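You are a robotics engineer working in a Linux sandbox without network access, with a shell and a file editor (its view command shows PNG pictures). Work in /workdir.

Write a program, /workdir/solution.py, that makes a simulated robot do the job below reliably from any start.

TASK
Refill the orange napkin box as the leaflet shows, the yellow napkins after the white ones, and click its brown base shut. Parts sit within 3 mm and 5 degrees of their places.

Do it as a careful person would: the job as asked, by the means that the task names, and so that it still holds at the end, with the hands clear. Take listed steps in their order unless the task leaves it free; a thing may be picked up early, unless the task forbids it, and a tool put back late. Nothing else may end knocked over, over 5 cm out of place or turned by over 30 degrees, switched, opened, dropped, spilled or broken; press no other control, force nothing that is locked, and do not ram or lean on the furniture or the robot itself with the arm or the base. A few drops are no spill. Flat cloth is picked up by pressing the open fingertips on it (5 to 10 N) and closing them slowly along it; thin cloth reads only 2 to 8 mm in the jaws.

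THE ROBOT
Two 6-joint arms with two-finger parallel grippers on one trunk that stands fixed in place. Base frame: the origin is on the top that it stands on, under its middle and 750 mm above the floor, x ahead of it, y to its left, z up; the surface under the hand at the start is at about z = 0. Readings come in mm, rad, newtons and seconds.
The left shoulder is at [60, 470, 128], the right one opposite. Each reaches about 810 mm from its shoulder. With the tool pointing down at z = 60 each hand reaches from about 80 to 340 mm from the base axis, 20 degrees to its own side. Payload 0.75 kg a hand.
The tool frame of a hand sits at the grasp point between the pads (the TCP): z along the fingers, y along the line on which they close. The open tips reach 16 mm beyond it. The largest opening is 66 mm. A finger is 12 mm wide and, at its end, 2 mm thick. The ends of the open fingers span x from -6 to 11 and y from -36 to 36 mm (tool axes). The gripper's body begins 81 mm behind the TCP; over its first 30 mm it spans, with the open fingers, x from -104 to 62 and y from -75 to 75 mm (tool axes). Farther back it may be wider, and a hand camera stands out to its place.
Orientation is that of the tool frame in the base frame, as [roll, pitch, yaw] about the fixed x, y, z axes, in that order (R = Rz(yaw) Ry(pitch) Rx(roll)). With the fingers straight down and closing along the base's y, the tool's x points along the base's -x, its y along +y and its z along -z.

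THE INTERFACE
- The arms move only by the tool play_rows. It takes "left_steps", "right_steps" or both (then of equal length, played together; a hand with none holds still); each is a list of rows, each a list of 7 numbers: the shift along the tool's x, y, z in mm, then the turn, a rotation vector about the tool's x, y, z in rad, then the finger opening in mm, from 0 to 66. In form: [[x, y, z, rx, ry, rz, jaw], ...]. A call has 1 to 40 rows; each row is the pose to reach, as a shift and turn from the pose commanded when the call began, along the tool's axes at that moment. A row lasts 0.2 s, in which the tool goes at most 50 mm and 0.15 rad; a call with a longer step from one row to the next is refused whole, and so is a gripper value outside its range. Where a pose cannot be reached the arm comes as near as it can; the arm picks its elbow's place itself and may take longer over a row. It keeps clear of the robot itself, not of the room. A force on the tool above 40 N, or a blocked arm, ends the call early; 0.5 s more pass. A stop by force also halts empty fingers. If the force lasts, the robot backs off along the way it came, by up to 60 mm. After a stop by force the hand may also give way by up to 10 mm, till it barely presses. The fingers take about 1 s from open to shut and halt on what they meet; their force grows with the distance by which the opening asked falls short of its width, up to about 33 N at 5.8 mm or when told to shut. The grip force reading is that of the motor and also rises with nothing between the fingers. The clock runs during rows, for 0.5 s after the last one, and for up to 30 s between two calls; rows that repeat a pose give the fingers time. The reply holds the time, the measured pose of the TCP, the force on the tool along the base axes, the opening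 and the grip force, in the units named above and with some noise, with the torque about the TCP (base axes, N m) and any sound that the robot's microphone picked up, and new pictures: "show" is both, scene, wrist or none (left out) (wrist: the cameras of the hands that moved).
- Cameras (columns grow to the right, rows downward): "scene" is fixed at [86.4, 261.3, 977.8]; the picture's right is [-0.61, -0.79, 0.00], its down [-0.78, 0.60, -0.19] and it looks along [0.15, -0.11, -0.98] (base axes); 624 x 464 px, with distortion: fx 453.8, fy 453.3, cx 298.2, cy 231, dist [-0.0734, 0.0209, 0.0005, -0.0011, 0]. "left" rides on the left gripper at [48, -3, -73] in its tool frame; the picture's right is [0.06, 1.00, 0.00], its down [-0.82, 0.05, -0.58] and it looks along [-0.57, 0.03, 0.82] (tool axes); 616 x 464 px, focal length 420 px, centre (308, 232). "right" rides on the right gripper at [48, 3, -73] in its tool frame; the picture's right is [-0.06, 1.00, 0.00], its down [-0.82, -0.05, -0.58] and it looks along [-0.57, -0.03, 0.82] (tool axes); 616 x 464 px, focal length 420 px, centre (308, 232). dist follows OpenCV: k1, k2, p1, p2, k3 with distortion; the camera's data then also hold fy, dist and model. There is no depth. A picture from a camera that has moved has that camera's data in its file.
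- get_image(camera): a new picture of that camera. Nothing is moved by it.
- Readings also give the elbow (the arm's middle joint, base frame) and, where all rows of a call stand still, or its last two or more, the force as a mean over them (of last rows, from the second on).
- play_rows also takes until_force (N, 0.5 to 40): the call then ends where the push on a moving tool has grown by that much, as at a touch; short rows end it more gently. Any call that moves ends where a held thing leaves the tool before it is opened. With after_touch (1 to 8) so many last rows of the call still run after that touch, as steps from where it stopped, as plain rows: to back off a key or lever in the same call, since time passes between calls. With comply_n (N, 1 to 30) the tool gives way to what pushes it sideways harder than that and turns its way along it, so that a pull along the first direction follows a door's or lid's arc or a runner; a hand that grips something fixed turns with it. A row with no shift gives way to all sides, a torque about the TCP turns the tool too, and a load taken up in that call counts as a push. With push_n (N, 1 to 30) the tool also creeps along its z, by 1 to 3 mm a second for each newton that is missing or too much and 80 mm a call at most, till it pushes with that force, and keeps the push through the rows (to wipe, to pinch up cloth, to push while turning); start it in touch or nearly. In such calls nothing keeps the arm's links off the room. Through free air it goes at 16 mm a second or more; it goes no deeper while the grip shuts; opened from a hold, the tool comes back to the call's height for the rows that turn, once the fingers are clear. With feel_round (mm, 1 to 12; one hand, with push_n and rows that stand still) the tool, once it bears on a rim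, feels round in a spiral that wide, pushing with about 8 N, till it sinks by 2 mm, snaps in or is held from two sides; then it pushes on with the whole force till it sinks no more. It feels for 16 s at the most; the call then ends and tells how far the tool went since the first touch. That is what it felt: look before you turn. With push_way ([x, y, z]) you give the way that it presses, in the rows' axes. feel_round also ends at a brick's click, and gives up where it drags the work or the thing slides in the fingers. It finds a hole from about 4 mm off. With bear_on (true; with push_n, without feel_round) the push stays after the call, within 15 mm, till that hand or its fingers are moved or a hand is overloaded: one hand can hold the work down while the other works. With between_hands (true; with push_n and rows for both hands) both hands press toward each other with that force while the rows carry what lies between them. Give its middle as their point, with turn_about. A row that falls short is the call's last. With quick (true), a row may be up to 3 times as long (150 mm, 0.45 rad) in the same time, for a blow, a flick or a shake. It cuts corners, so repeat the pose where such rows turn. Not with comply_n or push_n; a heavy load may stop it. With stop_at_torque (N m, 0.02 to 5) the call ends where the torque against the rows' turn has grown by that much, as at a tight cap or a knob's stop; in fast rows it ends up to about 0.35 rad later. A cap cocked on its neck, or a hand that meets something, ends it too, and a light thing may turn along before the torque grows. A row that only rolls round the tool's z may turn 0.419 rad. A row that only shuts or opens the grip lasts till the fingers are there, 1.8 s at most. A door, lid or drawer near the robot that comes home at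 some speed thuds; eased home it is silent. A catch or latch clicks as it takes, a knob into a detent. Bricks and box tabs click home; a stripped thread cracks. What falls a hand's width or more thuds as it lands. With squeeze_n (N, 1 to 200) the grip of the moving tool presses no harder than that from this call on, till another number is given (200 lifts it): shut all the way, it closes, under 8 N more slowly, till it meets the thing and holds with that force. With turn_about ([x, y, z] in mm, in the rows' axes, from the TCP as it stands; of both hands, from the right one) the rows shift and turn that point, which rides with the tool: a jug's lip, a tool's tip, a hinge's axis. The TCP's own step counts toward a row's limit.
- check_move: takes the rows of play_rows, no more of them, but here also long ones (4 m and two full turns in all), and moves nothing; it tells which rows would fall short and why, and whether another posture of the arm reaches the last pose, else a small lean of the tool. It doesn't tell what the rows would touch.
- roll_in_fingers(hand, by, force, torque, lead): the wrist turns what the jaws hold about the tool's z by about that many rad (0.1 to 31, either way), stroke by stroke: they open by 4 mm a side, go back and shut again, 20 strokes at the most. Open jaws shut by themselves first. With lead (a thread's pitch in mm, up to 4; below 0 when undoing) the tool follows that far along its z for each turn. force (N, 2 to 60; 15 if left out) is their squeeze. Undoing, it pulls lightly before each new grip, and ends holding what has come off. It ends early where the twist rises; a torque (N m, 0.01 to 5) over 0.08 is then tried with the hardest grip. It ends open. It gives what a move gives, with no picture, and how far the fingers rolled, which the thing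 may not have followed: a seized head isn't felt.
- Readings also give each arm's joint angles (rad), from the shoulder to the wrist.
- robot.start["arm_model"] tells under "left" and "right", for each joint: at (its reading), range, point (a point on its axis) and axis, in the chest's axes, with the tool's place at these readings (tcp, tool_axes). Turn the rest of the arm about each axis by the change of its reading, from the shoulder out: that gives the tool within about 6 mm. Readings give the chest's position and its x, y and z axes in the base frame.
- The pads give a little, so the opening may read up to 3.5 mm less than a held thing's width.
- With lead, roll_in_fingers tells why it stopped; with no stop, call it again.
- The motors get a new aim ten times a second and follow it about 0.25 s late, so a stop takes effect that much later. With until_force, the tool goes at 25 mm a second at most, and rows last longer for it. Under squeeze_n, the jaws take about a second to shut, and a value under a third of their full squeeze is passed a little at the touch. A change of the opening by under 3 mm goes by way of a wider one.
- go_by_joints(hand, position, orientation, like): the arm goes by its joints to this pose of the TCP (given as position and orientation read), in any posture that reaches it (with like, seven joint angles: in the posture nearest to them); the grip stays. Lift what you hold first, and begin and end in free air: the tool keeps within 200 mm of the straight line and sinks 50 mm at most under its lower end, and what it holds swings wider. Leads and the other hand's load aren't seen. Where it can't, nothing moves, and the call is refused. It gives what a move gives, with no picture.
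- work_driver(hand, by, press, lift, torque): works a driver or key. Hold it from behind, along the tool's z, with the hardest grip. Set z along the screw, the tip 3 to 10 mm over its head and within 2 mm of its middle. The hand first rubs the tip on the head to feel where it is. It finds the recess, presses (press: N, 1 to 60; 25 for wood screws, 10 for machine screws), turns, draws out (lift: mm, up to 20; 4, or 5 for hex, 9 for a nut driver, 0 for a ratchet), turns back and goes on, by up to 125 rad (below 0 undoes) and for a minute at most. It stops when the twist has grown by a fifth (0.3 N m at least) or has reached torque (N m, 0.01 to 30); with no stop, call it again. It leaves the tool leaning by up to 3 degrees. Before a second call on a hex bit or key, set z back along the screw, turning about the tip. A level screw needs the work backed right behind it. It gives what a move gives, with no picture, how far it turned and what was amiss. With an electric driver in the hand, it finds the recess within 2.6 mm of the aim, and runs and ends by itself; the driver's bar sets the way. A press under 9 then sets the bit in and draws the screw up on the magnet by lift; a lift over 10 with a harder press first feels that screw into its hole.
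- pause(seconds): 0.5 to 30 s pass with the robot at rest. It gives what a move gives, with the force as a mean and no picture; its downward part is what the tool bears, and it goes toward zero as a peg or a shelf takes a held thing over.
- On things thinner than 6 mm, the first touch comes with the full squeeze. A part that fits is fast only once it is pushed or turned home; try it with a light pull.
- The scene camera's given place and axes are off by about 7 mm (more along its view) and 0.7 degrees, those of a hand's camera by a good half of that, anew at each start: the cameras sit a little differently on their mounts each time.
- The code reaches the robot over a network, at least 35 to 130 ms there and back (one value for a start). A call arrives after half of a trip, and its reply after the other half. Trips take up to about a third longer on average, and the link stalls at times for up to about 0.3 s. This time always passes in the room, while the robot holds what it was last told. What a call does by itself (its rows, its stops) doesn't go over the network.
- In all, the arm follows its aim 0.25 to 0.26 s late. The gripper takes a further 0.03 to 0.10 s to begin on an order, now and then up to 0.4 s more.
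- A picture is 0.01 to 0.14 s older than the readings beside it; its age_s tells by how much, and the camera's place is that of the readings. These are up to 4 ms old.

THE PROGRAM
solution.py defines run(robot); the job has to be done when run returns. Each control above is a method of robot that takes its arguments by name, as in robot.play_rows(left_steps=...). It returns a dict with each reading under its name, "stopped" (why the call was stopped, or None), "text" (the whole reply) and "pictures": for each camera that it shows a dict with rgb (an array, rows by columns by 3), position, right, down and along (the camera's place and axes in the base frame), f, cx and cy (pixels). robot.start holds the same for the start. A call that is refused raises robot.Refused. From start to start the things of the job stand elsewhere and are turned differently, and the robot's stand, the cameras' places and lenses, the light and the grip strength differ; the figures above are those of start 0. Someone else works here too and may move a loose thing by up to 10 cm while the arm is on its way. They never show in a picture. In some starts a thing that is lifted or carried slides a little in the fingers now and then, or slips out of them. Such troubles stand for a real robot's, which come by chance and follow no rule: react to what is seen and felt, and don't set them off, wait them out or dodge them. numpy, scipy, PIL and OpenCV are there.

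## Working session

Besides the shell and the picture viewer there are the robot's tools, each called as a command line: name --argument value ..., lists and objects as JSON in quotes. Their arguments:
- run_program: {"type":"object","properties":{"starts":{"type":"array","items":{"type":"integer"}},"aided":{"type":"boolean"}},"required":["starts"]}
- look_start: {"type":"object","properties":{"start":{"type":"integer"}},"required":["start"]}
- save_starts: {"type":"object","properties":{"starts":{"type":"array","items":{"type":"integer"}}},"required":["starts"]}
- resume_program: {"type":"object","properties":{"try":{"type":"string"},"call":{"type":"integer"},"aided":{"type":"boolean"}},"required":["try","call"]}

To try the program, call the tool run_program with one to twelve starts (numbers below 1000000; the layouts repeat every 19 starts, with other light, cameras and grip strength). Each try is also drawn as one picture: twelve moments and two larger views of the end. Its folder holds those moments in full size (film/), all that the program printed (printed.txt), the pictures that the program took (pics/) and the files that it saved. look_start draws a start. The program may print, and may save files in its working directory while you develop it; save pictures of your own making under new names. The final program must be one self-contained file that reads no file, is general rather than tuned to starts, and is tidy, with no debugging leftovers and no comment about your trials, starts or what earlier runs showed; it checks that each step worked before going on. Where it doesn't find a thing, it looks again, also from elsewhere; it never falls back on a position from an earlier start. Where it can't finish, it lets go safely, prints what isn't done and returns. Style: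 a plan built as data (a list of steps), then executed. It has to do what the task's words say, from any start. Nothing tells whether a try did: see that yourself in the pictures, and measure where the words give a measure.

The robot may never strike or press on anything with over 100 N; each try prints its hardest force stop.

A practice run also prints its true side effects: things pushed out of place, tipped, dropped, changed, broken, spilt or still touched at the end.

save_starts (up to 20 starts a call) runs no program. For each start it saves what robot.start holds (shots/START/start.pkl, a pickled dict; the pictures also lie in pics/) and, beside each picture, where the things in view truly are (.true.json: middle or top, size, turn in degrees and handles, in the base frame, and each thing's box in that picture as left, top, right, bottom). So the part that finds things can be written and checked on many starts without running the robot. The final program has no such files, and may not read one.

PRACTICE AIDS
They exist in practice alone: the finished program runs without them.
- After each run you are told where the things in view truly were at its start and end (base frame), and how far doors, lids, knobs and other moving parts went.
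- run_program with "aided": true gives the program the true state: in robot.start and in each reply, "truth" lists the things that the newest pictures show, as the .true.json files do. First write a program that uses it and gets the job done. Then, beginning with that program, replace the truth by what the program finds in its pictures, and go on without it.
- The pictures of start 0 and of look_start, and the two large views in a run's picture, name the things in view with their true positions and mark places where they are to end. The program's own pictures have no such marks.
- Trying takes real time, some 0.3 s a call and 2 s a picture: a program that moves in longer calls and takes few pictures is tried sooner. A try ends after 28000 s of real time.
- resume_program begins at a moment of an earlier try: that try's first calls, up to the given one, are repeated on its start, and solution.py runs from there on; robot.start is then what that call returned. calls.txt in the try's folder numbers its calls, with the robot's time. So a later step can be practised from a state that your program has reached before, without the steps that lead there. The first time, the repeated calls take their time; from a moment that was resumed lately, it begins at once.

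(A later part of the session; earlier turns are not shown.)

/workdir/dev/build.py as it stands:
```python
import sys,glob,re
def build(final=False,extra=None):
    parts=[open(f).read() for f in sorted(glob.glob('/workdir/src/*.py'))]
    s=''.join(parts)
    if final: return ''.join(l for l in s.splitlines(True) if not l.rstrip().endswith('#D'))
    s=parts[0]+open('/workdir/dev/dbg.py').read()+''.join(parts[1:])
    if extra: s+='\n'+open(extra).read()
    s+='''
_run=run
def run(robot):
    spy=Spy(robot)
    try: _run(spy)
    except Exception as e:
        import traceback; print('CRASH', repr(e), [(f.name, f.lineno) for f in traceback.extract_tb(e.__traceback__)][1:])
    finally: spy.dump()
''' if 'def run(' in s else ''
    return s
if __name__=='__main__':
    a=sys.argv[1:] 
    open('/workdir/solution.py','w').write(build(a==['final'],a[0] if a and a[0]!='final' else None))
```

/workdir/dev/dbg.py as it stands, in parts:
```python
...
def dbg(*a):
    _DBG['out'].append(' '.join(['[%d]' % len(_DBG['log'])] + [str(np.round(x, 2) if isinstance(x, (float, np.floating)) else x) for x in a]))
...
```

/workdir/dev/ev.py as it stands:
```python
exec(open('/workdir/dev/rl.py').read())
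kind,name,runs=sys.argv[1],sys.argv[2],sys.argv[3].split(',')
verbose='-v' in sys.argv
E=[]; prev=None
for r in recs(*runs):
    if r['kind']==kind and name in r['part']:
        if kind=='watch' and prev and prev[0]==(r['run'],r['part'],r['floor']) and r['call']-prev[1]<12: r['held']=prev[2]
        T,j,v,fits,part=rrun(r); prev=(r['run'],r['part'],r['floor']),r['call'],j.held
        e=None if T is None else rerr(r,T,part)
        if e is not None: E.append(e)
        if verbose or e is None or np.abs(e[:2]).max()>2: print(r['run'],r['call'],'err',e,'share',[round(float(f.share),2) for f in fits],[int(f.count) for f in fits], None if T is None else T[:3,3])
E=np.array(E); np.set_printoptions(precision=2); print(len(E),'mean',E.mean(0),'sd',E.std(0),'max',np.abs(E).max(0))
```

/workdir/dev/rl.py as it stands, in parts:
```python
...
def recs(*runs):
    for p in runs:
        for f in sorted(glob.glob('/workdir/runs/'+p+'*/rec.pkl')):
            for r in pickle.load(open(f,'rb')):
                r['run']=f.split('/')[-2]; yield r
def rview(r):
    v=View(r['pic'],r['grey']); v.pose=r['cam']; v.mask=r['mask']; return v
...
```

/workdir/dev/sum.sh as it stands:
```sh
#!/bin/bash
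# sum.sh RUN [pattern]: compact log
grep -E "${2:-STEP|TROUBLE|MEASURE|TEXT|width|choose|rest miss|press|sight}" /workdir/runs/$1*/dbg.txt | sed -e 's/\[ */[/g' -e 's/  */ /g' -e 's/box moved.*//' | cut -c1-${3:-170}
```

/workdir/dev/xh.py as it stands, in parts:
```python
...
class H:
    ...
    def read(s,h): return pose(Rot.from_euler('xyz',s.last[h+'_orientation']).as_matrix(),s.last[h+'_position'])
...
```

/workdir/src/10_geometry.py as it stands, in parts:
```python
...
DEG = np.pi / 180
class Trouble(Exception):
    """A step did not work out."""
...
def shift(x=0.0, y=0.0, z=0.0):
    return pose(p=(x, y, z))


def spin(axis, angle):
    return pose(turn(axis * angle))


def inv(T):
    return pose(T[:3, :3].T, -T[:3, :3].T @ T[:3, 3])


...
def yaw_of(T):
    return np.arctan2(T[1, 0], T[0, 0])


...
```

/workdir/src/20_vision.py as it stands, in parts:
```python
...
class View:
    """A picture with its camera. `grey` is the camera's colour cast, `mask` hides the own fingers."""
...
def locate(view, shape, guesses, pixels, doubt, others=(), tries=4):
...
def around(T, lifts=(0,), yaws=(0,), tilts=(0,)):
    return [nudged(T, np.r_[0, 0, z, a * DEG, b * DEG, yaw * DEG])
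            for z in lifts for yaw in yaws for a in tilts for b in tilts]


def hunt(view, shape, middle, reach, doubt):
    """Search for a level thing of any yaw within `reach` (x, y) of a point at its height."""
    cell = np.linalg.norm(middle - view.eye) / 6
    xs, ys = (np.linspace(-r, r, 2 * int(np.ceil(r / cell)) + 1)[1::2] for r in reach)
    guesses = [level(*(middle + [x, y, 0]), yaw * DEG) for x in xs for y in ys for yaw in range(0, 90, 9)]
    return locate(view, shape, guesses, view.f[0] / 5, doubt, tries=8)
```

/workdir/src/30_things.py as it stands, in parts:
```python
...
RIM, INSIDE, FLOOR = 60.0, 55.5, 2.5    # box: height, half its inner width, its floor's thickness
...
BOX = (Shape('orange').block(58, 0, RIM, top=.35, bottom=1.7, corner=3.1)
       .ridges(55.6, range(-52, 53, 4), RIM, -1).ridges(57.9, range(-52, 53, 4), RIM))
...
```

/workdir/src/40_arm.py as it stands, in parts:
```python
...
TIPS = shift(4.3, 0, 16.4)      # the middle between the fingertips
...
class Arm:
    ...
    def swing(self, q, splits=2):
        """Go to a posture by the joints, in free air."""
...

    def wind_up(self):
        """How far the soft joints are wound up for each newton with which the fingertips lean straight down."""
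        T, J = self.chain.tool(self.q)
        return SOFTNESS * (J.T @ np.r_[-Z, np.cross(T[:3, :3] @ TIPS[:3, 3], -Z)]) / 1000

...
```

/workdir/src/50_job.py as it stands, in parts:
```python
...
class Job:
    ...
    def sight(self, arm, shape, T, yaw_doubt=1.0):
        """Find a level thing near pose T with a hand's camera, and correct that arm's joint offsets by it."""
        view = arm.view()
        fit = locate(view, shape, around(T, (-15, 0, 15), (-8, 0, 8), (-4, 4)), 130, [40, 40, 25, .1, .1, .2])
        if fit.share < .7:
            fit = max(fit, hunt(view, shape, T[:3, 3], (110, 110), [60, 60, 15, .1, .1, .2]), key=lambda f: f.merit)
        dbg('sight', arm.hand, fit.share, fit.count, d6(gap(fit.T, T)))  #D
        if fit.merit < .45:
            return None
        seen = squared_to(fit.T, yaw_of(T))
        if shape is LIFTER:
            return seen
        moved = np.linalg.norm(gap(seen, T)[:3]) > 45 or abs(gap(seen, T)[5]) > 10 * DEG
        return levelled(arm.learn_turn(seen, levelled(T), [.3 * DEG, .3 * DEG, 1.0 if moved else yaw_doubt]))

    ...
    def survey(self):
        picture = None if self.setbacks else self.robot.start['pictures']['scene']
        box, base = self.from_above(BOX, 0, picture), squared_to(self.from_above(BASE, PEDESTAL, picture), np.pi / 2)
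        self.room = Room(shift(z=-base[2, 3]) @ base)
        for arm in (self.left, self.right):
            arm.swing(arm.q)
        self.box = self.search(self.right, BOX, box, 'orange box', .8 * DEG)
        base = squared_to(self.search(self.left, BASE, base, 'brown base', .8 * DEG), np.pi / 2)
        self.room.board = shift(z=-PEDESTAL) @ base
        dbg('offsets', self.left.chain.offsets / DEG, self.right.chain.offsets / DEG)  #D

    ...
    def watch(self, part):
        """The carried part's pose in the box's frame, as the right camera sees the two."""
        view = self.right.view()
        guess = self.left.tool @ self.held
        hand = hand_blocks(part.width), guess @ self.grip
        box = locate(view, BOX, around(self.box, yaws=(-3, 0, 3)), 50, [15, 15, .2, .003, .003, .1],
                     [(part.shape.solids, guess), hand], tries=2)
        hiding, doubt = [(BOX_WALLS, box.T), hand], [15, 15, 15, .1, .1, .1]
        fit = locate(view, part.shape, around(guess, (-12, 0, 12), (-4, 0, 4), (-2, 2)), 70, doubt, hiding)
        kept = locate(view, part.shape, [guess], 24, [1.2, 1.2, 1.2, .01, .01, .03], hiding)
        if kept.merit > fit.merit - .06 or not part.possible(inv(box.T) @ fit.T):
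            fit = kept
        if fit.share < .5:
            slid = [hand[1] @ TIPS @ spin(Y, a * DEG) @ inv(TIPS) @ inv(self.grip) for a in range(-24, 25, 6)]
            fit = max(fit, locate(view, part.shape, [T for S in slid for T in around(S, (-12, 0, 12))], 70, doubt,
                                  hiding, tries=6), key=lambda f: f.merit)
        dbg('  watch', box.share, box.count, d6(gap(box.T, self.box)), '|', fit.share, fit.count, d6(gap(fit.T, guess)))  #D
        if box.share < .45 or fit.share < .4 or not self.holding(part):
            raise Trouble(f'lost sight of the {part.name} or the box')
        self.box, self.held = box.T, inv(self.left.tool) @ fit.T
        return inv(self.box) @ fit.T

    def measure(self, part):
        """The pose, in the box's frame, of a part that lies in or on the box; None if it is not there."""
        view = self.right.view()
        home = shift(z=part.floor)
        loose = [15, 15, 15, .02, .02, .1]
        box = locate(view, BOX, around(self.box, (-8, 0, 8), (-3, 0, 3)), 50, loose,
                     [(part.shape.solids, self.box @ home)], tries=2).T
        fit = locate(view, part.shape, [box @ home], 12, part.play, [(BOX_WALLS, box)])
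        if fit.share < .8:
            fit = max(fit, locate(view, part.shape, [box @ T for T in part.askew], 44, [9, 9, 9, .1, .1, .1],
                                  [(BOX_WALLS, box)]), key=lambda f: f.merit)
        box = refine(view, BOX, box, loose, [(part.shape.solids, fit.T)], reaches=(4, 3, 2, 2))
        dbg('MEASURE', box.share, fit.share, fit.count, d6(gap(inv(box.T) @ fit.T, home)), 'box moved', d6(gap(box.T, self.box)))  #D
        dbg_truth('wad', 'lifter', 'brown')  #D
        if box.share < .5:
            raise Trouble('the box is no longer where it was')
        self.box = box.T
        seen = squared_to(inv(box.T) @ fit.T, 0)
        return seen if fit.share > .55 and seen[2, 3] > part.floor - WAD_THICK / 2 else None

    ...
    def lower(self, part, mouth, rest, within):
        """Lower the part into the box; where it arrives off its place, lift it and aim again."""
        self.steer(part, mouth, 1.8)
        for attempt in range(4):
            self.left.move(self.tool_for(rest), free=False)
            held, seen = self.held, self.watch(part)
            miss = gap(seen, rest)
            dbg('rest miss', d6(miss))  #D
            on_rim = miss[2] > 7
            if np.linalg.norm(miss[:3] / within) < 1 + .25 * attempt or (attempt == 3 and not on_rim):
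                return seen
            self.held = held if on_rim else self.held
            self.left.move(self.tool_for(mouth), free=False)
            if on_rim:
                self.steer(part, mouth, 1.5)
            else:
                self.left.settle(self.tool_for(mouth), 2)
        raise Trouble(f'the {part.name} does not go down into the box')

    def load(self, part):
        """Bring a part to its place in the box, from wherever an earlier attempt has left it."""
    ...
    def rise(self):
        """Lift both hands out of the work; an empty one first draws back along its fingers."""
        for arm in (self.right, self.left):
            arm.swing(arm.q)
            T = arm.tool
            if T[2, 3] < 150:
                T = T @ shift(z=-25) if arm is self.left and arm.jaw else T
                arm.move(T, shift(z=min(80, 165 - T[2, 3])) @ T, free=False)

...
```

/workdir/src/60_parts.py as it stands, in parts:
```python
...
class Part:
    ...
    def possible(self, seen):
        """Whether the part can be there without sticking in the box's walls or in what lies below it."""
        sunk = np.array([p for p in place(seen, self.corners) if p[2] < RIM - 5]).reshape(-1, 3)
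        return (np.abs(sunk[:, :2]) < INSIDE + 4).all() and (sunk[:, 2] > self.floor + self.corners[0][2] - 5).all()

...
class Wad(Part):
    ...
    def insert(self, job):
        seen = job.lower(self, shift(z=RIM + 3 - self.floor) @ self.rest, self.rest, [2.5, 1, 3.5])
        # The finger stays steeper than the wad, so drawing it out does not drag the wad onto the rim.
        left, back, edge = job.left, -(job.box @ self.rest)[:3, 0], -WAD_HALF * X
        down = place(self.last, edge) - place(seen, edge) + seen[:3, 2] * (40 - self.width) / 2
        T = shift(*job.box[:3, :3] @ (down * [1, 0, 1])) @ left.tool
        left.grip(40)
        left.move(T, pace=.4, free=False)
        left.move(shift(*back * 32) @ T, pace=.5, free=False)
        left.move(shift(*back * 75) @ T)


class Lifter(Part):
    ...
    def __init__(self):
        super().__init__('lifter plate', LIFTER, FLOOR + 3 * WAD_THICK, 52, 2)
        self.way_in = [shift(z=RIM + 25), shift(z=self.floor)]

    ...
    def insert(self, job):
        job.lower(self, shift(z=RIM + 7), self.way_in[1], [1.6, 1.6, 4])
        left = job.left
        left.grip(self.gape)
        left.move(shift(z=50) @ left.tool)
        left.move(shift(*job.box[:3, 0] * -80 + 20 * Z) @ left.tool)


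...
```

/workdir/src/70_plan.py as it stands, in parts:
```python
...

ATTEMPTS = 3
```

```bash
cd /workdir && python3 - <<'E'
p='src/50_job.py'; s=open(p).read()
old=s[s.index("        kept = locate(view, part.shape, [guess], 24"):s.index("        dbg('  watch'")]
new='''        seen = inv(box.T) @ fit.T
        if (inv(box.T) @ guess)[2, 3] < part.floor + 1 and seen[2, 3] < part.floor + 9:
            fit = locate(view, part.shape, [box.T @ shift(z=part.floor)], 14, part.play, hiding)
        else:
            kept = locate(view, part.shape, [guess], 24, [1.2, 1.2, 1.2, .01, .01, .03], hiding)
            fit = kept if kept.merit > fit.merit - .06 or not part.possible(seen) else fit
        if fit.share < .45:
            slid = [hand[1] @ TIPS @ spin(Y, a * DEG) @ inv(TIPS) @ inv(self.grip) for a in range(-24, 25, 6)]
            other = locate(view, part.shape, [T for S in slid for T in around(S, (-12, 0, 12))], 70, doubt, hiding, 6)
            fit = other if other.merit > fit.merit and part.possible(inv(box.T) @ other.T) else fit
'''
s=s.replace(old,new)
s=s.replace("if box.share < .45 or fit.share < .4 or","if box.share < .4 or fit.share < .35 or")
s=s.replace("if np.linalg.norm(miss[:3] / within) < 1 + .25 * attempt or (attempt == 3 and not on_rim):","if not on_rim and (np.linalg.norm(miss[:2] / within) < 1 + .25 * attempt or attempt == 3):")
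s=s.replace("""        for arm in (self.right, self.left):
            arm.swing(arm.q)
            T = arm.tool""","""        for arm in (self.right, self.left):
            arm.rest()
            T = arm.tool""")
s=s.replace("""        for arm in (self.left, self.right):
            arm.swing(arm.q)
""","""        for arm in (self.left, self.right):
            arm.rest()
""")
s=s.replace("        if box.share < .5:\n            raise Trouble('the box is no","        if box.share < .4:\n            raise Trouble('the box is no")
open(p,'w').write(s)
p='src/60_parts.py'; s=open(p).read()
s=s.replace("self.rest, [2.5, 1, 3.5])","self.rest, [2.5, 1])")
s=s.replace("job.lower(self, shift(z=RIM + 7), self.way_in[1], [1.6, 1.6, 4])","job.lower(self, shift(z=RIM + 7), self.way_in[1], [1.6, 1.6])")
s=s.replace("self.way_in = [shift(z=RIM + 25), shift(z=self.floor)]","self.way_in = [shift(z=RIM + 25), shift(z=self.floor - 3)]")
open(p,'w').write(s)
p='src/40_arm.py'; s=open(p).read()
s=s.replace('''    def wind_up(self):''','''    def rest(self):
        """Command the pose in which the arm stands. A slip that stopped the last call may stop this one too."""
        try:
            self.swing(self.q)
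        except Trouble:
            self.swing(self.q)

    def wind_up(self):''')
open(p,'w').write(s)
E
grep -n "def watch" -A28 src/50_job.py; (python3 dev/ev.py watch base 013,014,015 > /tmp/o1.txt;  python3 dev/ev.py measure base 013,014,015 -v >> /tmp/o1.txt ) & python3 dev/ev.py watch lifter 013,014,015 -v | awk '{z=$NF+0; if (z<55 || /mean/) print}' ; wait; cat /tmp/o1.txt
```

```text
96:    def watch(self, part):
97-        """The carried part's pose in the box's frame, as the right camera sees the two."""
98-        view = self.right.view()
99-        guess = self.left.tool @ self.held
100-        hand = hand_blocks(part.width), guess @ self.grip
101-        box = locate(view, BOX, around(self.box, yaws=(-3, 0, 3)), 50, [15, 15, .2, .003, .003, .1],
102-                     [(part.shape.solids, guess), hand], tries=2)
103-        hiding, doubt = [(BOX_WALLS, box.T), hand], [15, 15, 15, .1, .1, .1]
104-        fit = locate(view, part.shape, around(guess, (-12, 0, 12), (-4, 0, 4), (-2, 2)), 70, doubt, hiding)
105-        seen = inv(box.T) @ fit.T
106-        if (inv(box.T) @ guess)[2, 3] < part.floor + 1 and seen[2, 3] < part.floor + 9:
107-            fit = locate(view, part.shape, [box.T @ shift(z=part.floor)], 14, part.play, hiding)
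108-        else:
109-            kept = locate(view, part.shape, [guess], 24, [1.2, 1.2, 1.2, .01, .01, .03], hiding)
110-            fit = kept if kept.merit > fit.merit - .06 or not part.possible(seen) else fit
111-        if fit.share < .45:
112-            slid = [hand[1] @ TIPS @ spin(Y, a * DEG) @ inv(TIPS) @ inv(self.grip) for a in range(-24, 25, 6)]
113-            other = locate(view, part.shape, [T for S in slid for T in around(S, (-12, 0, 12))], 70, doubt, hiding, 6)
114-            fit = other if other.merit > fit.merit and part.possible(inv(box.T) @ other.T) else fit
115-        dbg('  watch', box.share, box.count, d6(gap(box.T, self.box)), '|', fit.share, fit.count, d6(gap(fit.T, guess)))  #D
116-        if box.share < .4 or fit.share < .35 or not self.holding(part):
117-            raise Trouble(f'lost sight of the {part.name} or the box')
118-        self.box, self.held = box.T, inv(self.left.tool) @ fit.T
119-        return inv(self.box) @ fit.T
120-
121-    def measure(self, part):
122-        """The pose, in the box's frame, of a part that lies in or on the box; None if it is not there."""
123-        view = self.right.view()
124-        home = shift(z=part.floor)
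013_start1 138 err [ 0.7  0.4  0.1 -0.7] share [0.76, 0.88, 0.86] [108, 99, 96] [ 0.4 -2.7 66. ]
013_start1 146 err [ 1.7 -3.4  2.2 -0. ] share [0.78, 0.85, 0.79] [139, 41, 40] [ 2.1 -4.5 48. ]
013_start1 156 err [ 1.  -3.5  2.3 -0.4] share [0.76, 0.78, 0.71] [136, 39, 37] [ 2.3 -4.3 47.2]
013_start2 178 err [-0.8  0.5 -0.9  0.2] share [1.0, 0.87, 0.57] [116, 122, 82] [-11.7  -7.8  86. ]
013_start2 210 err [-0.1  0.5 -0.3 -0.7] share [0.9, 0.8, 0.8] [175, 72, 73] [-0.1  0.5 44.5]
014_start10 145 err [-0.6  0.6 -0.3 -0.9] share [0.86, 0.69, 0.68] [166, 63, 60] [ 1.7  0.5 44.5]
015_start6 149 err [-1.6 -0.2 -0.7 -0.7] share [0.94, 0.85, 0.85] [177, 85, 85] [ 0.6 -0.5 46.2]
015_start8 154 err [ 0.5 -1.2 -0.2  0.3] share [0.85, 0.93, 0.89] [154, 50, 50] [ 2.5  0.1 46.7]
015_start8 166 err [0.3 0.  0.6 0.1] share [0.9, 0.86, 0.78] [159, 32, 43] [ 2.3  0.2 44.5]
015_start8 173 err [0.8 2.1 1.1 0.5] share [0.67, 0.77, 0.78] [93, 83, 86] [10.6 18.5 82. ]
015_start8 200 err [-1.5 -0.8 -1.5  0.6] share [0.81, 0.93, 0.75] [146, 50, 42] [ 0.4 -1.6 48.3]
015_start9 147 err [2.1 0.9 0.8 0.3] share [0.96, 0.74, 0.72] [178, 41, 42] [ 1.2  1.1 45.7]
015_start9 158 err [-4.2 -4.7 -5.3 -0.4] share [0.92, 0.92, 0.76] [171, 55, 45] [-6.3 -5.4 40.5]
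015_start9 164 err [ 2.1  1.5  2.1 -0.3] share [0.72, 0.83, 0.5] [133, 100, 45] [ 7.3  7.7 62. ]
015_start9 190 err [-0.6 -0.8 -0.3 -0.7] share [0.91, 0.79, 0.59] [175, 50, 55] [ 0.4 -0.9 44.6]
015_start9 194 err [ 1.5  0.8  0.2 -0.7] share [0.88, 0.8, 0.81] [128, 98, 101] [10.9 -4.8 61. ]
015_start9 203 err [-0.6  0.5 -1.   0.1] share [0.88, 0.79, 0.56] [169, 50, 51] [ 1.4  0.2 45.8]
015_start9 215 err [-1.1  0.5 -0.8 -0.8] share [0.93, 0.8, 0.78] [135, 98, 94] [-1.3 -0.5 68. ]
015_start9 236 err [-1.9  1.1 -1.3 -0.6] share [0.91, 0.86, 0.54] [175, 55, 49] [-1.9  1.1 44.5]
015_start9 254 err [-1.3 -0.3 -1.4  0.3] share [0.89, 0.65, 0.65] [173, 55, 62] [ 1.8  0.2 48.5]
72 mean [-0.32  0.13 -0.23 -0.09] sd [1.45 1.34 1.35 0.57] max [4.21 4.69 5.33 1.15]
013_start1 214 err [-2.   0.3 -0.8 -0.4] share [0.78, 0.85, 0.84] [61, 145, 144] [ 2.9  2.5 85.8]
14 mean [-1.2   0.23 -0.68 -0.26] sd [0.5  0.61 0.3  0.34] max [2.01 1.23 1.1  0.68]
013_start1 224 err [-0.7  0.2 -0.5  0.5] share [1.0, 0.96] [54, 145] [-0.7  0.2 60.2]
013_start1 235 err [-0.8  0.2  0.3  0.6] share [1.0, 0.93] [49, 139] [-0.8  0.2 59. ]
014_start10 193 err [-0.5 -0.6  0.2 -0.2] share [1.0, 0.93] [53, 140] [-3.1  0.5 63.9]
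014_start10 205 err [-0.2 -0.  -0.2  0.5] share [1.0, 0.85] [55, 153] [-0.2 -0.  60.5]
014_start10 213 err [-0.3  0.1  0.7  0.2] share [1.0, 0.91] [55, 137] [-0.3  0.1 59.4]
5 mean [-0.5  -0.01  0.11  0.33] sd [0.24 0.28 0.41 0.28] max [0.82 0.55 0.7  0.61]
```

```bash
cd /workdir && sed -i 's/shift(z=self.floor - 3)\]/shift(z=self.floor - 5)]/' src/60_parts.py && sed -i 's/< part.floor + 1 and seen/< part.floor + 2.5 and seen/' src/50_job.py && cat > /tmp/ev2.py <<'E'
exec(open('/workdir/dev/rl.py').read())
S=[]
for r in recs('013','014','015'):
    if r['kind']=='sight' and r['part']=='orange':
        v=rview(r); T=r['source']
        fit = locate(v, BOX, around(T, (-15, 0, 15), (-8, 0, 8), (-4, 4)), 130, [40, 40, 25, .1, .1, .2])
        S.append(fit.share)
        if fit.share<.65: print(r['run'],r['call'],fit.share,fit.count)
print(len(S),np.percentile(S,[0,10,50,90]))
E
cat > /tmp/ev3.py <<'E'
exec(open('/workdir/dev/rl.py').read())
for k in range(19):
    st=pickle.load(open(f'/workdir/shots/{k}/start.pkl','rb')); tr=json.load(open(glob.glob(f'/workdir/shots/{k}/pics/*scene*.true.json')[0]))
    tr=tr if isinstance(tr,list) else tr.get('things',tr)
    b=[t for t in tr if t['name']=='orange napkin box'][0]
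    f=hunt(View(st['pictures']['scene']), BOX, np.array([280, 50, 0]), (200, 360), [99, 99, 3, .01, .01, .2])
    print(k,round(float(f.share),2),(f.T[:2,3]-b['centre'][:2]).round(),round((yaw_of(f.T)/DEG-b['yaw']+45)%90-45,1),end=' | ')
E
python3 /tmp/ev2.py & python3 /tmp/ev3.py; wait
```

```text
0 0.45 [-12.  -3.] 0.4 | 1 0.59 [-10.  -8.] 0.4 | 2 0.59 [ 14. -14.] -0.0 | 3 0.6 [21.  4.] 0.2 | 4 0.67 [-3.  8.] 0.9 | 5 0.63 [ 6. -2.] -0.1 | 6 0.66 [11. 12.] -0.1 | 7 0.76 [-5. -6.] -0.5 | 8 0.76 [7. 3.] 0.2 | 9 0.78 [ 0. -0.] 0.4 | 10 0.62 [ 12. -11.] -0.4 | 11 0.64 [ 4. 13.] -0.1 | 12 0.79 [-8.  6.] 0.5 | 13 0.77 [-13. -10.] -0.8 | 14 0.46 [14. -2.] 0.1 | 15 0.78 [ -3. -11.] -0.6 | 16 0.83 [-8.  1.] 0.2 | 17 0.71 [-5.  9.] 1.1 | 18 0.82 [ 7. 11.] 0.7 | 014_start3 157 0.6453327 162.62384
014_start3 160 0.5486806 138.26752
014_start3 204 0.6486772 163.46664
014_start3 207 0.64317644 162.08046
014_start7 152 0.60607153 152.73003
014_start7 199 0.5853681 147.51276
014_start8 147 0.5436508 137.0
014_start8 150 0.6129775 154.47034
014_start8 194 0.5466903 137.76595
014_start8 197 0.61140615 154.07436
79 [0.5 0.6 0.9 1. ]
```

```bash
cd /workdir && sed -i 's/        if fit.share < .7:\n            fit = max(fit, hunt/X/' src/50_job.py && python3 - <<'E'
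p='/workdir/src/50_job.py'; s=open(p).read()
s=s.replace("        if fit.share < .7:\n            fit = max(fit, hunt","        if fit.share < .65:\n            fit = max(fit, hunt")
s=s.replace("        if fit.merit < .45:\n            return None","        if fit.merit < .42:\n            return None")
open(p,'w').write(s)
p='/workdir/src/70_plan.py'; s=open(p).read()
s=s.replace("ATTEMPTS = 3","ATTEMPTS = 4")
open(p,'w').write(s)
E
python3 dev/build.py && python3 -c "import solution"
```

```text
(no output)
```

run_program --starts '[0,3,4,8,9,11]' --aided true

```text
start 0: the program ran to its end; ended at 384 s after 213 calls; force stops 0; side effects: none; picture: runs/016_start0/film.png
truly, at the start (base frame, mm): orange napkin box middle [305.0, -72.0, 30.0], turned -120.0 degrees; white napkin wad middle [334.0, 483.0, 61.0], turned -90.0 degrees; white napkin wad middle [333.0, 435.0, 61.0], turned -90.0 degrees; yellow napkin wad middle [332.0, 388.0, 61.0], turned -90.0 degrees; lifter plate middle [297.0, 307.0, 15.0], turned -174.0 degrees; brown snap base middle [326.0, 152.0, 36.0], turned -91.0 degrees; standing paper napkin middle [349.0, -240.0, 90.0], its own corners [[348.0, -208.0, 40.0], [353.0, -272.0, 40.0], [355.0, -282.0, 138.0], [342.0, -198.0, 138.0]], 8% lying open; full napkin box middle [350.0, -240.0, 35.0], turned -82.0 degrees; full napkin box base middle [350.0, -240.0, 7.0], turned -82.0 degrees; napkin box leaflet middle [581.0, 111.0, 133.0], turned -98.0 degrees; refill board middle [330.0, 294.0, 19.0], turned -91.0 degrees; napkin box base middle [504.0, 435.0, 7.0], turned -88.0 degrees; salt shaker middle [570.0, -200.0, 44.0], turned -90.0 degrees; pepper shaker middle [580.0, -270.0, 44.0], turned -90.0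 degrees
truly, at the end (base frame, mm): orange napkin box middle [307.0, -71.0, 30.0], turned -119.0 degrees; brown snap base middle [307.0, -71.0, 58.0], turned -119.0 degrees; standing paper napkin middle [349.0, -240.0, 90.0], its own corners [[348.0, -208.0, 40.0], [353.0, -272.0, 40.0], [355.0, -282.0, 138.0], [342.0, -198.0, 138.0]], 8% lying open; open paper napkin middle [340.0, -480.0, 1.0], its own corners [[243.0, -368.0, 0.0], [228.0, -577.0, 0.0], [437.0, -592.0, 0.0], [452.0, -383.0, 0.0]], 100% lying open; refill board middle [330.0, 293.0, 19.0], turned -91.0 degrees; full napkin box middle [350.0, -240.0, 35.0], turned -82.0 degrees; boxed napkin stack middle [350.0, -240.0, 22.0]; full napkin box base middle [350.0, -240.0, 7.0], turned -82.0 degrees; napkin box base middle [504.0, 435.0, 7.0], turned -88.0 degrees; sponge middle [560.0, -410.0, 16.0]; napkin wrapper middle [288.0, 738.0, 19.0]; spray bottle middle [590.0, -560.0, 135.0], turned 110.0 degrees; napkin stack middle [285.0, 746.0, 17.0]; pepper shaker middle [580.0, -270.0, 44.0], turned -90.0 degrees
The box is refilled and its base is shut.

start 3: the program ran to its end; ended at 370 s after 205 calls; force stops 0; side effects: none; picture: runs/016_start3/film.png
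truly, at the start (base frame, mm): orange napkin box middle [221.0, -128.0, 30.0], turned -151.0 degrees; white napkin wad middle [310.0, 405.0, 61.0], turned -90.0 degrees; white napkin wad middle [310.0, 357.0, 61.0], turned -90.0 degrees; yellow napkin wad middle [310.0, 309.0, 61.0], turned -90.0 degrees; lifter plate middle [305.0, 192.0, 15.0], turned -179.0 degrees; brown snap base middle [310.0, 73.0, 36.0], turned -90.0 degrees; refill board middle [310.0, 215.0, 19.0], turned -90.0 degrees; napkin box leaflet middle [534.0, 53.0, 133.0], turned -92.0 degrees; standing paper napkin middle [349.0, -290.0, 90.0], its own corners [[348.0, -258.0, 40.0], [353.0, -322.0, 40.0], [355.0, -332.0, 138.0], [342.0, -248.0, 138.0]], 8% lying open; full napkin box middle [350.0, -290.0, 35.0], turned -82.0 degrees; boxed napkin stack middle [350.0, -290.0, 22.0]; full napkin box base middle [350.0, -290.0, 7.0], turned -82.0 degrees; napkin box base middle [484.0, 462.0, 7.0], turned -103.0 degrees; salt shaker middle [570.0, -250.0, 44.0], turned -90.0 degrees
truly, at the end (base frame, mm): orange napkin box middle [223.0, -126.0, 30.0], turned -151.0 degrees; lifter plate middle [222.0, -127.0, 51.0], turned 119.0 degrees; brown snap base middle [223.0, -126.0, 58.0], turned -61.0 degrees; standing paper napkin middle [349.0, -290.0, 90.0], its own corners [[348.0, -258.0, 40.0], [353.0, -322.0, 40.0], [355.0, -332.0, 138.0], [342.0, -248.0, 138.0]], 8% lying open; full napkin box middle [350.0, -290.0, 35.0], turned -82.0 degrees; open paper napkin middle [340.0, -530.0, 1.0], its own corners [[243.0, -418.0, 0.0], [228.0, -627.0, 0.0], [437.0, -642.0, 0.0], [452.0, -433.0, 0.0]], 100% lying open; boxed napkin stack middle [350.0, -290.0, 22.0]; full napkin box base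 middle [350.0, -290.0, 7.0], turned -82.0 degrees; refill board middle [310.0, 215.0, 19.0], turned -90.0 degrees; napkin box base middle [484.0, 462.0, 7.0], turned -103.0 degrees; napkin wrapper middle [288.0, 688.0, 19.0]; napkin stack middle [285.0, 696.0, 17.0]; sponge middle [560.0, -460.0, 16.0]; pepper shaker middle [580.0, -320.0, 44.0], turned -90.0 degrees; spray bottle middle [590.0, -610.0, 135.0], turned 110.0 degrees; salt shaker middle [570.0, -250.0, 44.0], turned -90.0 degrees
The box is refilled and its base is shut.

start 4: the program ran to its end; ended at 357 s after 195 calls; force stops 0; side effects: none; picture: runs/016_start4/film.png
truly, at the start (base frame, mm): orange napkin box middle [264.0, -95.0, 30.0], turned -75.0 degrees; white napkin wad middle [249.0, 439.0, 61.0], turned -91.0 degrees; white napkin wad middle [250.0, 391.0, 61.0], turned -90.0 degrees; yellow napkin wad middle [252.0, 343.0, 61.0], turned -90.0 degrees; lifter plate middle [305.0, 248.0, 15.0], turned -47.0 degrees; brown snap base middle [261.0, 107.0, 36.0], turned -88.0 degrees; spray bottle middle [540.0, -610.0, 135.0], turned 110.0 degrees; standing paper napkin middle [299.0, -290.0, 90.0], its own corners [[298.0, -258.0, 40.0], [303.0, -322.0, 40.0], [305.0, -332.0, 138.0], [292.0, -248.0, 138.0]], 8% lying open; sponge middle [510.0, -460.0, 16.0]; refill board middle [255.0, 249.0, 19.0], turned -88.0 degrees; open paper napkin middle [290.0, -530.0, 1.0], its own corners [[193.0, -418.0, 0.0], [178.0, -627.0, 0.0], [387.0, -642.0, 0.0], [402.0, -433.0, 0.0]], 100% lying open; full napkin box middle [300.0, -290.0, 35.0], turned -82.0 degrees; pepper shaker middle [530.0, -320.0, 44.0], turned -90.0 degrees; napkin box base middle [449.0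, 432.0, 7.0], turned -111.0 degrees; boxed napkin stack middle [300.0, -290.0, 22.0]; full napkin box base middle [300.0, -290.0, 7.0], turned -82.0 degrees
truly, at the end (base frame, mm): orange napkin box middle [267.0, -96.0, 30.0], turned -75.0 degrees; lifter plate middle [267.0, -97.0, 51.0], turned -164.0 degrees; brown snap base middle [267.0, -96.0, 58.0], turned -75.0 degrees; standing paper napkin middle [299.0, -290.0, 90.0], its own corners [[298.0, -258.0, 40.0], [303.0, -322.0, 40.0], [305.0, -332.0, 138.0], [292.0, -248.0, 138.0]], 8% lying open; full napkin box middle [300.0, -290.0, 35.0], turned -82.0 degrees; boxed napkin stack middle [300.0, -290.0, 22.0]; open paper napkin middle [290.0, -530.0, 1.0], its own corners [[193.0, -418.0, 0.0], [178.0, -627.0, 0.0], [387.0, -642.0, 0.0], [402.0, -433.0, 0.0]], 100% lying open; full napkin box base middle [300.0, -290.0, 7.0], turned -82.0 degrees; refill board middle [255.0, 249.0, 19.0], turned -88.0 degrees; napkin box base middle [449.0, 432.0, 7.0], turned -111.0 degrees; napkin wrapper middle [238.0, 688.0, 19.0]; napkin stack middle [235.0, 696.0, 17.0]; sponge middle [510.0, -460.0, 16.0]; spray bottle trigger middle [553.0, -644.0, 225.0], turned to -0.0 degrees (shut 0.0, open 20.0); pepper shaker middle [530.0, -320.0, 44.0], turned -90.0 degrees; spray bottle middle [540.0, -610.0, 135.0], turned 110.0 degrees
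truly, parts that move: spray bottle trigger turns from 0 (shut) to 20 (open) degrees: -0 at the start, -0 to -0 on the way, -0 at the end
The box is refilled and its base is shut.

start 8: the program ran to its end; ended at 379 s after 207 calls; force stops 0; side effects: none; picture: runs/016_start8/film.png
truly, at the start (base frame, mm): orange napkin box middle [227.0, -100.0, 30.0], turned 85.0 degrees; white napkin wad middle [241.0, 412.0, 61.0], turned -85.0 degrees; white napkin wad middle [246.0, 364.0, 61.0], turned -85.0 degrees; yellow napkin wad middle [250.0, 317.0, 61.0], turned -85.0 degrees; lifter plate middle [259.0, 196.0, 15.0], turned 74.0 degrees; brown snap base middle [270.0, 81.0, 36.0], turned -85.0 degrees; sponge middle [510.0, -460.0, 16.0]; spray bottle middle [540.0, -610.0, 135.0], turned 110.0 degrees; standing paper napkin middle [299.0, -290.0, 90.0], its own corners [[298.0, -258.0, 40.0], [303.0, -322.0, 40.0], [305.0, -332.0, 138.0], [292.0, -248.0, 138.0]], 8% lying open; spray bottle trigger middle [553.0, -644.0, 225.0], turned to -0.0 degrees (shut 0.0, open 20.0); open paper napkin middle [290.0, -530.0, 1.0], its own corners [[193.0, -418.0, 0.0], [178.0, -627.0, 0.0], [387.0, -642.0, 0.0], [402.0, -433.0, 0.0]], 100% lying open; full napkin box middle [300.0, -290.0, 35.0], turned -82.0 degrees; pepper shaker middle [530.0, -320.0, 44.0], turned -90.0 degrees; boxed napkin stack middle [300.0, -290.0, 22.0]; full napkin box base middle [300.0, -290.0, 7.0], turned -82.0 degrees; refill board middle [258.0, 223.0, 19.0], turned -85.0 degrees
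truly, at the end (base frame, mm): orange napkin box middle [232.0, -102.0, 30.0], turned 86.0 degrees; lifter plate middle [231.0, -103.0, 51.0], turned 86.0 degrees; brown snap base middle [232.0, -102.0, 58.0], turned -94.0 degrees; standing paper napkin middle [299.0, -290.0, 90.0], its own corners [[298.0, -258.0, 40.0], [303.0, -322.0, 40.0], [305.0, -332.0, 138.0], [292.0, -248.0, 138.0]], 8% lying open; full napkin box middle [300.0, -290.0, 35.0], turned -82.0 degrees; boxed napkin stack middle [300.0, -290.0, 22.0]; open paper napkin middle [290.0, -530.0, 1.0], its own corners [[193.0, -418.0, 0.0], [178.0, -627.0, 0.0], [387.0, -642.0, 0.0], [402.0, -433.0, 0.0]], 100% lying open; full napkin box base middle [300.0, -290.0, 7.0], turned -82.0 degrees; napkin box base middle [446.0, 456.0, 7.0], turned -98.0 degrees; refill board middle [258.0, 223.0, 19.0], turned -85.0 degrees; napkin wrapper middle [238.0, 688.0, 19.0]; napkin stack middle [235.0, 696.0, 17.0]; sponge middle [510.0, -460.0, 16.0]; spray bottle trigger middle [553.0, -644.0, 225.0], turned to -0.0 degrees (shut 0.0, open 20.0); pepper shaker middle [530.0, -320.0, 44.0], turned -90.0 degrees; spray bottle middle [540.0, -610.0, 135.0], turned 110.0 degrees
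truly, parts that move: spray bottle trigger turns from 0 (shut) to 20 (open) degrees: -0 at the start, -0 to -0 on the way, -0 at the end
The box is refilled and its base is shut.

start 9: the program ran to its end; ended at 422 s after 230 calls; force stops 0; side effects: none; picture: runs/016_start9/film.png
truly, at the start (base frame, mm): orange napkin box middle [211.0, -47.0, 30.0], turned 10.0 degrees; white napkin wad middle [338.0, 472.0, 61.0], turned -96.0 degrees; white napkin wad middle [331.0, 424.0, 61.0], turned -96.0 degrees; yellow napkin wad middle [323.0, 377.0, 61.0], turned -96.0 degrees; lifter plate middle [234.0, 272.0, 15.0], turned 178.0 degrees; brown snap base middle [285.0, 144.0, 36.0], turned -99.0 degrees; open paper napkin middle [340.0, -480.0, 1.0], its own corners [[243.0, -368.0, 0.0], [228.0, -577.0, 0.0], [437.0, -592.0, 0.0], [452.0, -383.0, 0.0]], 100% lying open; spray bottle middle [590.0, -560.0, 135.0], turned 110.0 degrees; spray bottle trigger middle [603.0, -594.0, 225.0], turned to -0.0 degrees (shut 0.0, open 20.0); sponge middle [560.0, -410.0, 16.0]; standing paper napkin middle [349.0, -240.0, 90.0], its own corners [[348.0, -208.0, 40.0], [353.0, -272.0, 40.0], [355.0, -282.0, 138.0], [342.0, -198.0, 138.0]], 8% lying open; napkin box base middle [496.0, 462.0, 7.0], turned -91.0 degrees; full napkin box middle [350.0, -240.0, 35.0], turned -82.0 degrees; boxed napkin stack middle [350.0, -240.0, 22.0]; refill board middle [308.0, 284.0, 19.0], turned -99.0 degrees; full napkin box base middle [350.0, -240.0, 7.0], turned -82.0 degrees
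truly, at the end (base frame, mm): orange napkin box middle [217.0, -54.0, 30.0], turned 8.0 degrees; lifter plate middle [218.0, -55.0, 51.0], turned -173.0 degrees; brown snap base middle [217.0, -54.0, 58.0], turned -82.0 degrees; standing paper napkin middle [349.0, -240.0, 90.0], its own corners [[348.0, -208.0, 40.0], [353.0, -272.0, 40.0], [355.0, -282.0, 138.0], [342.0, -198.0, 138.0]], 8% lying open; open paper napkin middle [340.0, -480.0, 1.0], its own corners [[243.0, -368.0, 0.0], [228.0, -577.0, 0.0], [437.0, -592.0, 0.0], [452.0, -383.0, 0.0]], 100% lying open; refill board middle [308.0, 284.0, 19.0], turned -99.0 degrees; full napkin box middle [350.0, -240.0, 35.0], turned -82.0 degrees; boxed napkin stack middle [350.0, -240.0, 22.0]; full napkin box base middle [350.0, -240.0, 7.0], turned -82.0 degrees; napkin box base middle [496.0, 462.0, 7.0], turned -91.0 degrees; napkin wrapper middle [288.0, 738.0, 19.0]; napkin stack middle [285.0, 746.0, 17.0]; spray bottle trigger middle [603.0, -594.0, 225.0], turned to -0.0 degrees (shut 0.0, open 20.0); sponge middle [560.0, -410.0, 16.0]; spray bottle middle [590.0, -560.0, 135.0], turned 110.0 degrees; pepper shaker middle [580.0, -270.0, 44.0], turned -90.0 degrees
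truly, parts that move: spray bottle trigger turns from 0 (shut) to 20 (open) degrees: -0 at the start, -0 to -0 on the way, -0 at the end
lay the lifter plate on the wads: the left arm cannot reach [297. -35. 133.]
The box is refilled and its base is shut.

start 11: the program ran to its end; ended at 384 s after 210 calls; force stops 0; side effects: none; picture: runs/016_start11/film.png
truly, at the start (base frame, mm): orange napkin box middle [175.0, -116.0, 30.0], turned -84.0 degrees; white napkin wad middle [249.0, 435.0, 61.0], turned -83.0 degrees; white napkin wad middle [253.0, 387.0, 61.0], turned -83.0 degrees; yellow napkin wad middle [257.0, 339.0, 61.0], turned -83.0 degrees; lifter plate middle [193.0, 239.0, 15.0], turned 128.0 degrees; brown snap base middle [275.0, 104.0, 36.0], turned -86.0 degrees; spray bottle trigger middle [553.0, -644.0, 225.0], turned to -0.0 degrees (shut 0.0, open 20.0); spray bottle middle [540.0, -610.0, 135.0], turned 110.0 degrees; standing paper napkin middle [299.0, -290.0, 90.0], its own corners [[298.0, -258.0, 40.0], [303.0, -322.0, 40.0], [305.0, -332.0, 138.0], [292.0, -248.0, 138.0]], 8% lying open; sponge middle [510.0, -460.0, 16.0]; refill board middle [264.0, 246.0, 19.0], turned -86.0 degrees; open paper napkin middle [290.0, -530.0, 1.0], its own corners [[193.0, -418.0, 0.0], [178.0, -627.0, 0.0], [387.0, -642.0, 0.0], [402.0, -433.0, 0.0]], 100% lying open; full napkin box middle [300.0, -290.0, 35.0], turned -82.0 degrees; pepper shaker middle [530.0, -320.0, 44.0], turned -90.0 degrees; napkin box base middle [452.0, 376.0, 7.0], turned -86.0 degrees; boxed napkin stack middle [300.0, -290.0, 22.0]
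truly, at the end (base frame, mm): orange napkin box middle [176.0, -116.0, 30.0], turned -86.0 degrees; lifter plate middle [177.0, -118.0, 51.0], turned -176.0 degrees; brown snap base middle [176.0, -116.0, 58.0], turned -86.0 degrees; standing paper napkin middle [299.0, -290.0, 90.0], its own corners [[298.0, -258.0, 40.0], [303.0, -322.0, 40.0], [305.0, -332.0, 138.0], [292.0, -248.0, 138.0]], 8% lying open; full napkin box middle [300.0, -290.0, 35.0], turned -82.0 degrees; open paper napkin middle [290.0, -530.0, 1.0], its own corners [[193.0, -418.0, 0.0], [178.0, -627.0, 0.0], [387.0, -642.0, 0.0], [402.0, -433.0, 0.0]], 100% lying open; boxed napkin stack middle [300.0, -290.0, 22.0]; full napkin box base middle [300.0, -290.0, 7.0], turned -82.0 degrees; refill board middle [264.0, 246.0, 19.0], turned -86.0 degrees; napkin box base middle [452.0, 376.0, 7.0], turned -86.0 degrees; napkin wrapper middle [238.0, 688.0, 19.0]; napkin stack middle [235.0, 696.0, 17.0]; sponge middle [510.0, -460.0, 16.0]; spray bottle trigger middle [553.0, -644.0, 225.0], turned to -0.0 degrees (shut 0.0, open 20.0); pepper shaker middle [530.0, -320.0, 44.0], turned -90.0 degrees; spray bottle middle [540.0, -610.0, 135.0], turned 110.0 degrees
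truly, parts that move: spray bottle trigger turns from 0 (shut) to 20 (open) degrees: -0 at the start, -0 to -0 on the way, -0 at the end
The box is refilled and its base is shut.
```

```bash
cd /workdir && cat > dev/chk.py <<'E'
import sys,glob,pickle,re,numpy as np
for d in [d for p in sys.argv[1:] for d in sorted(glob.glob('/workdir/runs/'+p+'*'),key=lambda d:(d.split('/')[-1][:3],int(d.split('start')[-1])))]:
    start,log=pickle.load(open(d+'/log.pkl','rb')); last={}
    for i,(n,k,r) in enumerate(log):
        T=r.get('truth') or []
        b=[t for t in T if t['name']=='orange napkin box']
        if not b: continue
        b=b[0]
        for t in T:
            if 'centre' in t and any(n in t['name'] for n in ('wad','lifter','brown')):
                e=np.subtract(t['centre'],b['centre'])+[0,0,30]
                if np.hypot(*e[:2])<15 and e[2]<62 and min(t['tilt'],180-t['tilt'])<4 or (abs(t['tilt']-90)<4 and 0):
                    key=t['name'][0]+(str(int(e[2]>17)) if 'white' in t['name'] else '')
                    last[key]=(np.hypot(*e[:2]),e[2],(t['yaw']-b['yaw']+45)%90-45,i+1)
    txt=open(d+'/dbg.txt').read()
    print(d.split('/')[-1],' '.join('%s:%.1f/z%d/%d°@%d'%(k,*v) for k,v in last.items()),'| dab',txt.count('  dab'),'rests',txt.count('rest miss'),'meas',txt.count('MEASURE'),'trouble',txt.count('TROUBLE'),'snap' in txt,'thud' in txt)
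E
python3 dev/chk.py 016; dev/sum.sh 016_start9 "STEP|TROUBLE|rest miss|choose|lifter |width" 120 | sed -n 14,40p
```

```text
016_start0 w0:2.0/z9/1°@213 w1:3.0/z23/-1°@213 y:0.0/z37/0°@213 l:0.0/z51/-1°@213 b:0.0/z58/0°@213 | dab 1 rests 8 meas 8 trouble 0 True False
016_start3 w0:2.2/z9/0°@204 w1:1.0/z23/0°@204 y:2.2/z37/0°@204 l:1.4/z51/0°@204 b:0.0/z58/0°@204 | dab 2 rests 6 meas 8 trouble 0 True False
016_start4 w0:1.0/z9/0°@195 w1:1.4/z23/-1°@195 y:2.0/z37/-1°@195 l:1.0/z51/1°@195 b:0.0/z58/0°@195 | dab 1 rests 7 meas 7 trouble 0 True False
016_start8 w0:1.0/z9/0°@207 w1:1.0/z23/-1°@207 y:3.6/z37/0°@207 l:1.4/z51/0°@207 b:0.0/z58/0°@207 | dab 2 rests 8 meas 8 trouble 0 True False
016_start9 w0:0.0/z9/0°@230 w1:1.0/z23/0°@230 y:2.0/z37/0°@230 l:1.4/z51/-1°@230 b:0.0/z58/0°@230 | dab 2 rests 9 meas 9 trouble 1 True False
016_start11 w0:1.0/z9/1°@210 w1:1.0/z23/0°@210 y:3.2/z37/0°@210 l:2.2/z51/0°@210 b:0.0/z58/0°@210 | dab 1 rests 9 meas 8 trouble 0 True False
[94] width 13.0
[103] rest miss [0.3 -1.1 -0.4] [0.1 0.1 -0.2]
[107] rest miss [-0.3 -0.2 0.6] [0.2 0.1 -0.1]
[112] STEP lay the lifter plate on the wads
[117] choose 0.97 [36. 3. 117. 10. 73. -148.] [65. 45. 46. 24. 95. -102.] side -169.59
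[124] lifter 0.74 131.14 [-2. 0.4 2.8] [0.3 0.8 -0. ]
[128] width 43.9
[141] rest miss [1.3 1.3 5. ] [0.1 -0.4 -0.4]
[145] rest miss [1.9 4.9 17.8] [5.1 -0.1 -4.3]
[156] rest miss [0.7 0. 5. ] [0. -0.2 -0.1]
[158] TROUBLE the left arm cannot reach [297. -35. 133.]
[167] STEP lay the lifter plate on the wads
[171] truth lifter plate rel [1. -3. 51.] yaw 0.0 tilt 0 box [215.0, -51.0, 30.0] 6.0
[172] truth lifter plate rel [1. -3. 51.] yaw 0.0 tilt 0 box [215.0, -51.0, 30.0] 6.0
[179] truth lifter plate rel [1. -1. 51.] yaw 0.0 tilt 0 box [215.0, -51.0, 30.0] 6.0
[179] STEP set the brown base on the box
[183] choose 1.06 [8. 11. 126. 76. 75. 137.] [65. 7. 128. 142. 29. 124.] side -82.77
[192] width 11.0
[215] truth lifter plate rel [1. -1. 51.] yaw 0.0 tilt 0 box [217.0, -52.0, 30.0] 8.0
[215] STEP click the base shut
[226] truth lifter plate rel [1. -1. 51.] yaw -1.0 tilt 0 box [217.0, -54.0, 30.0] 8.0
[226] STEP move the hands clear
```

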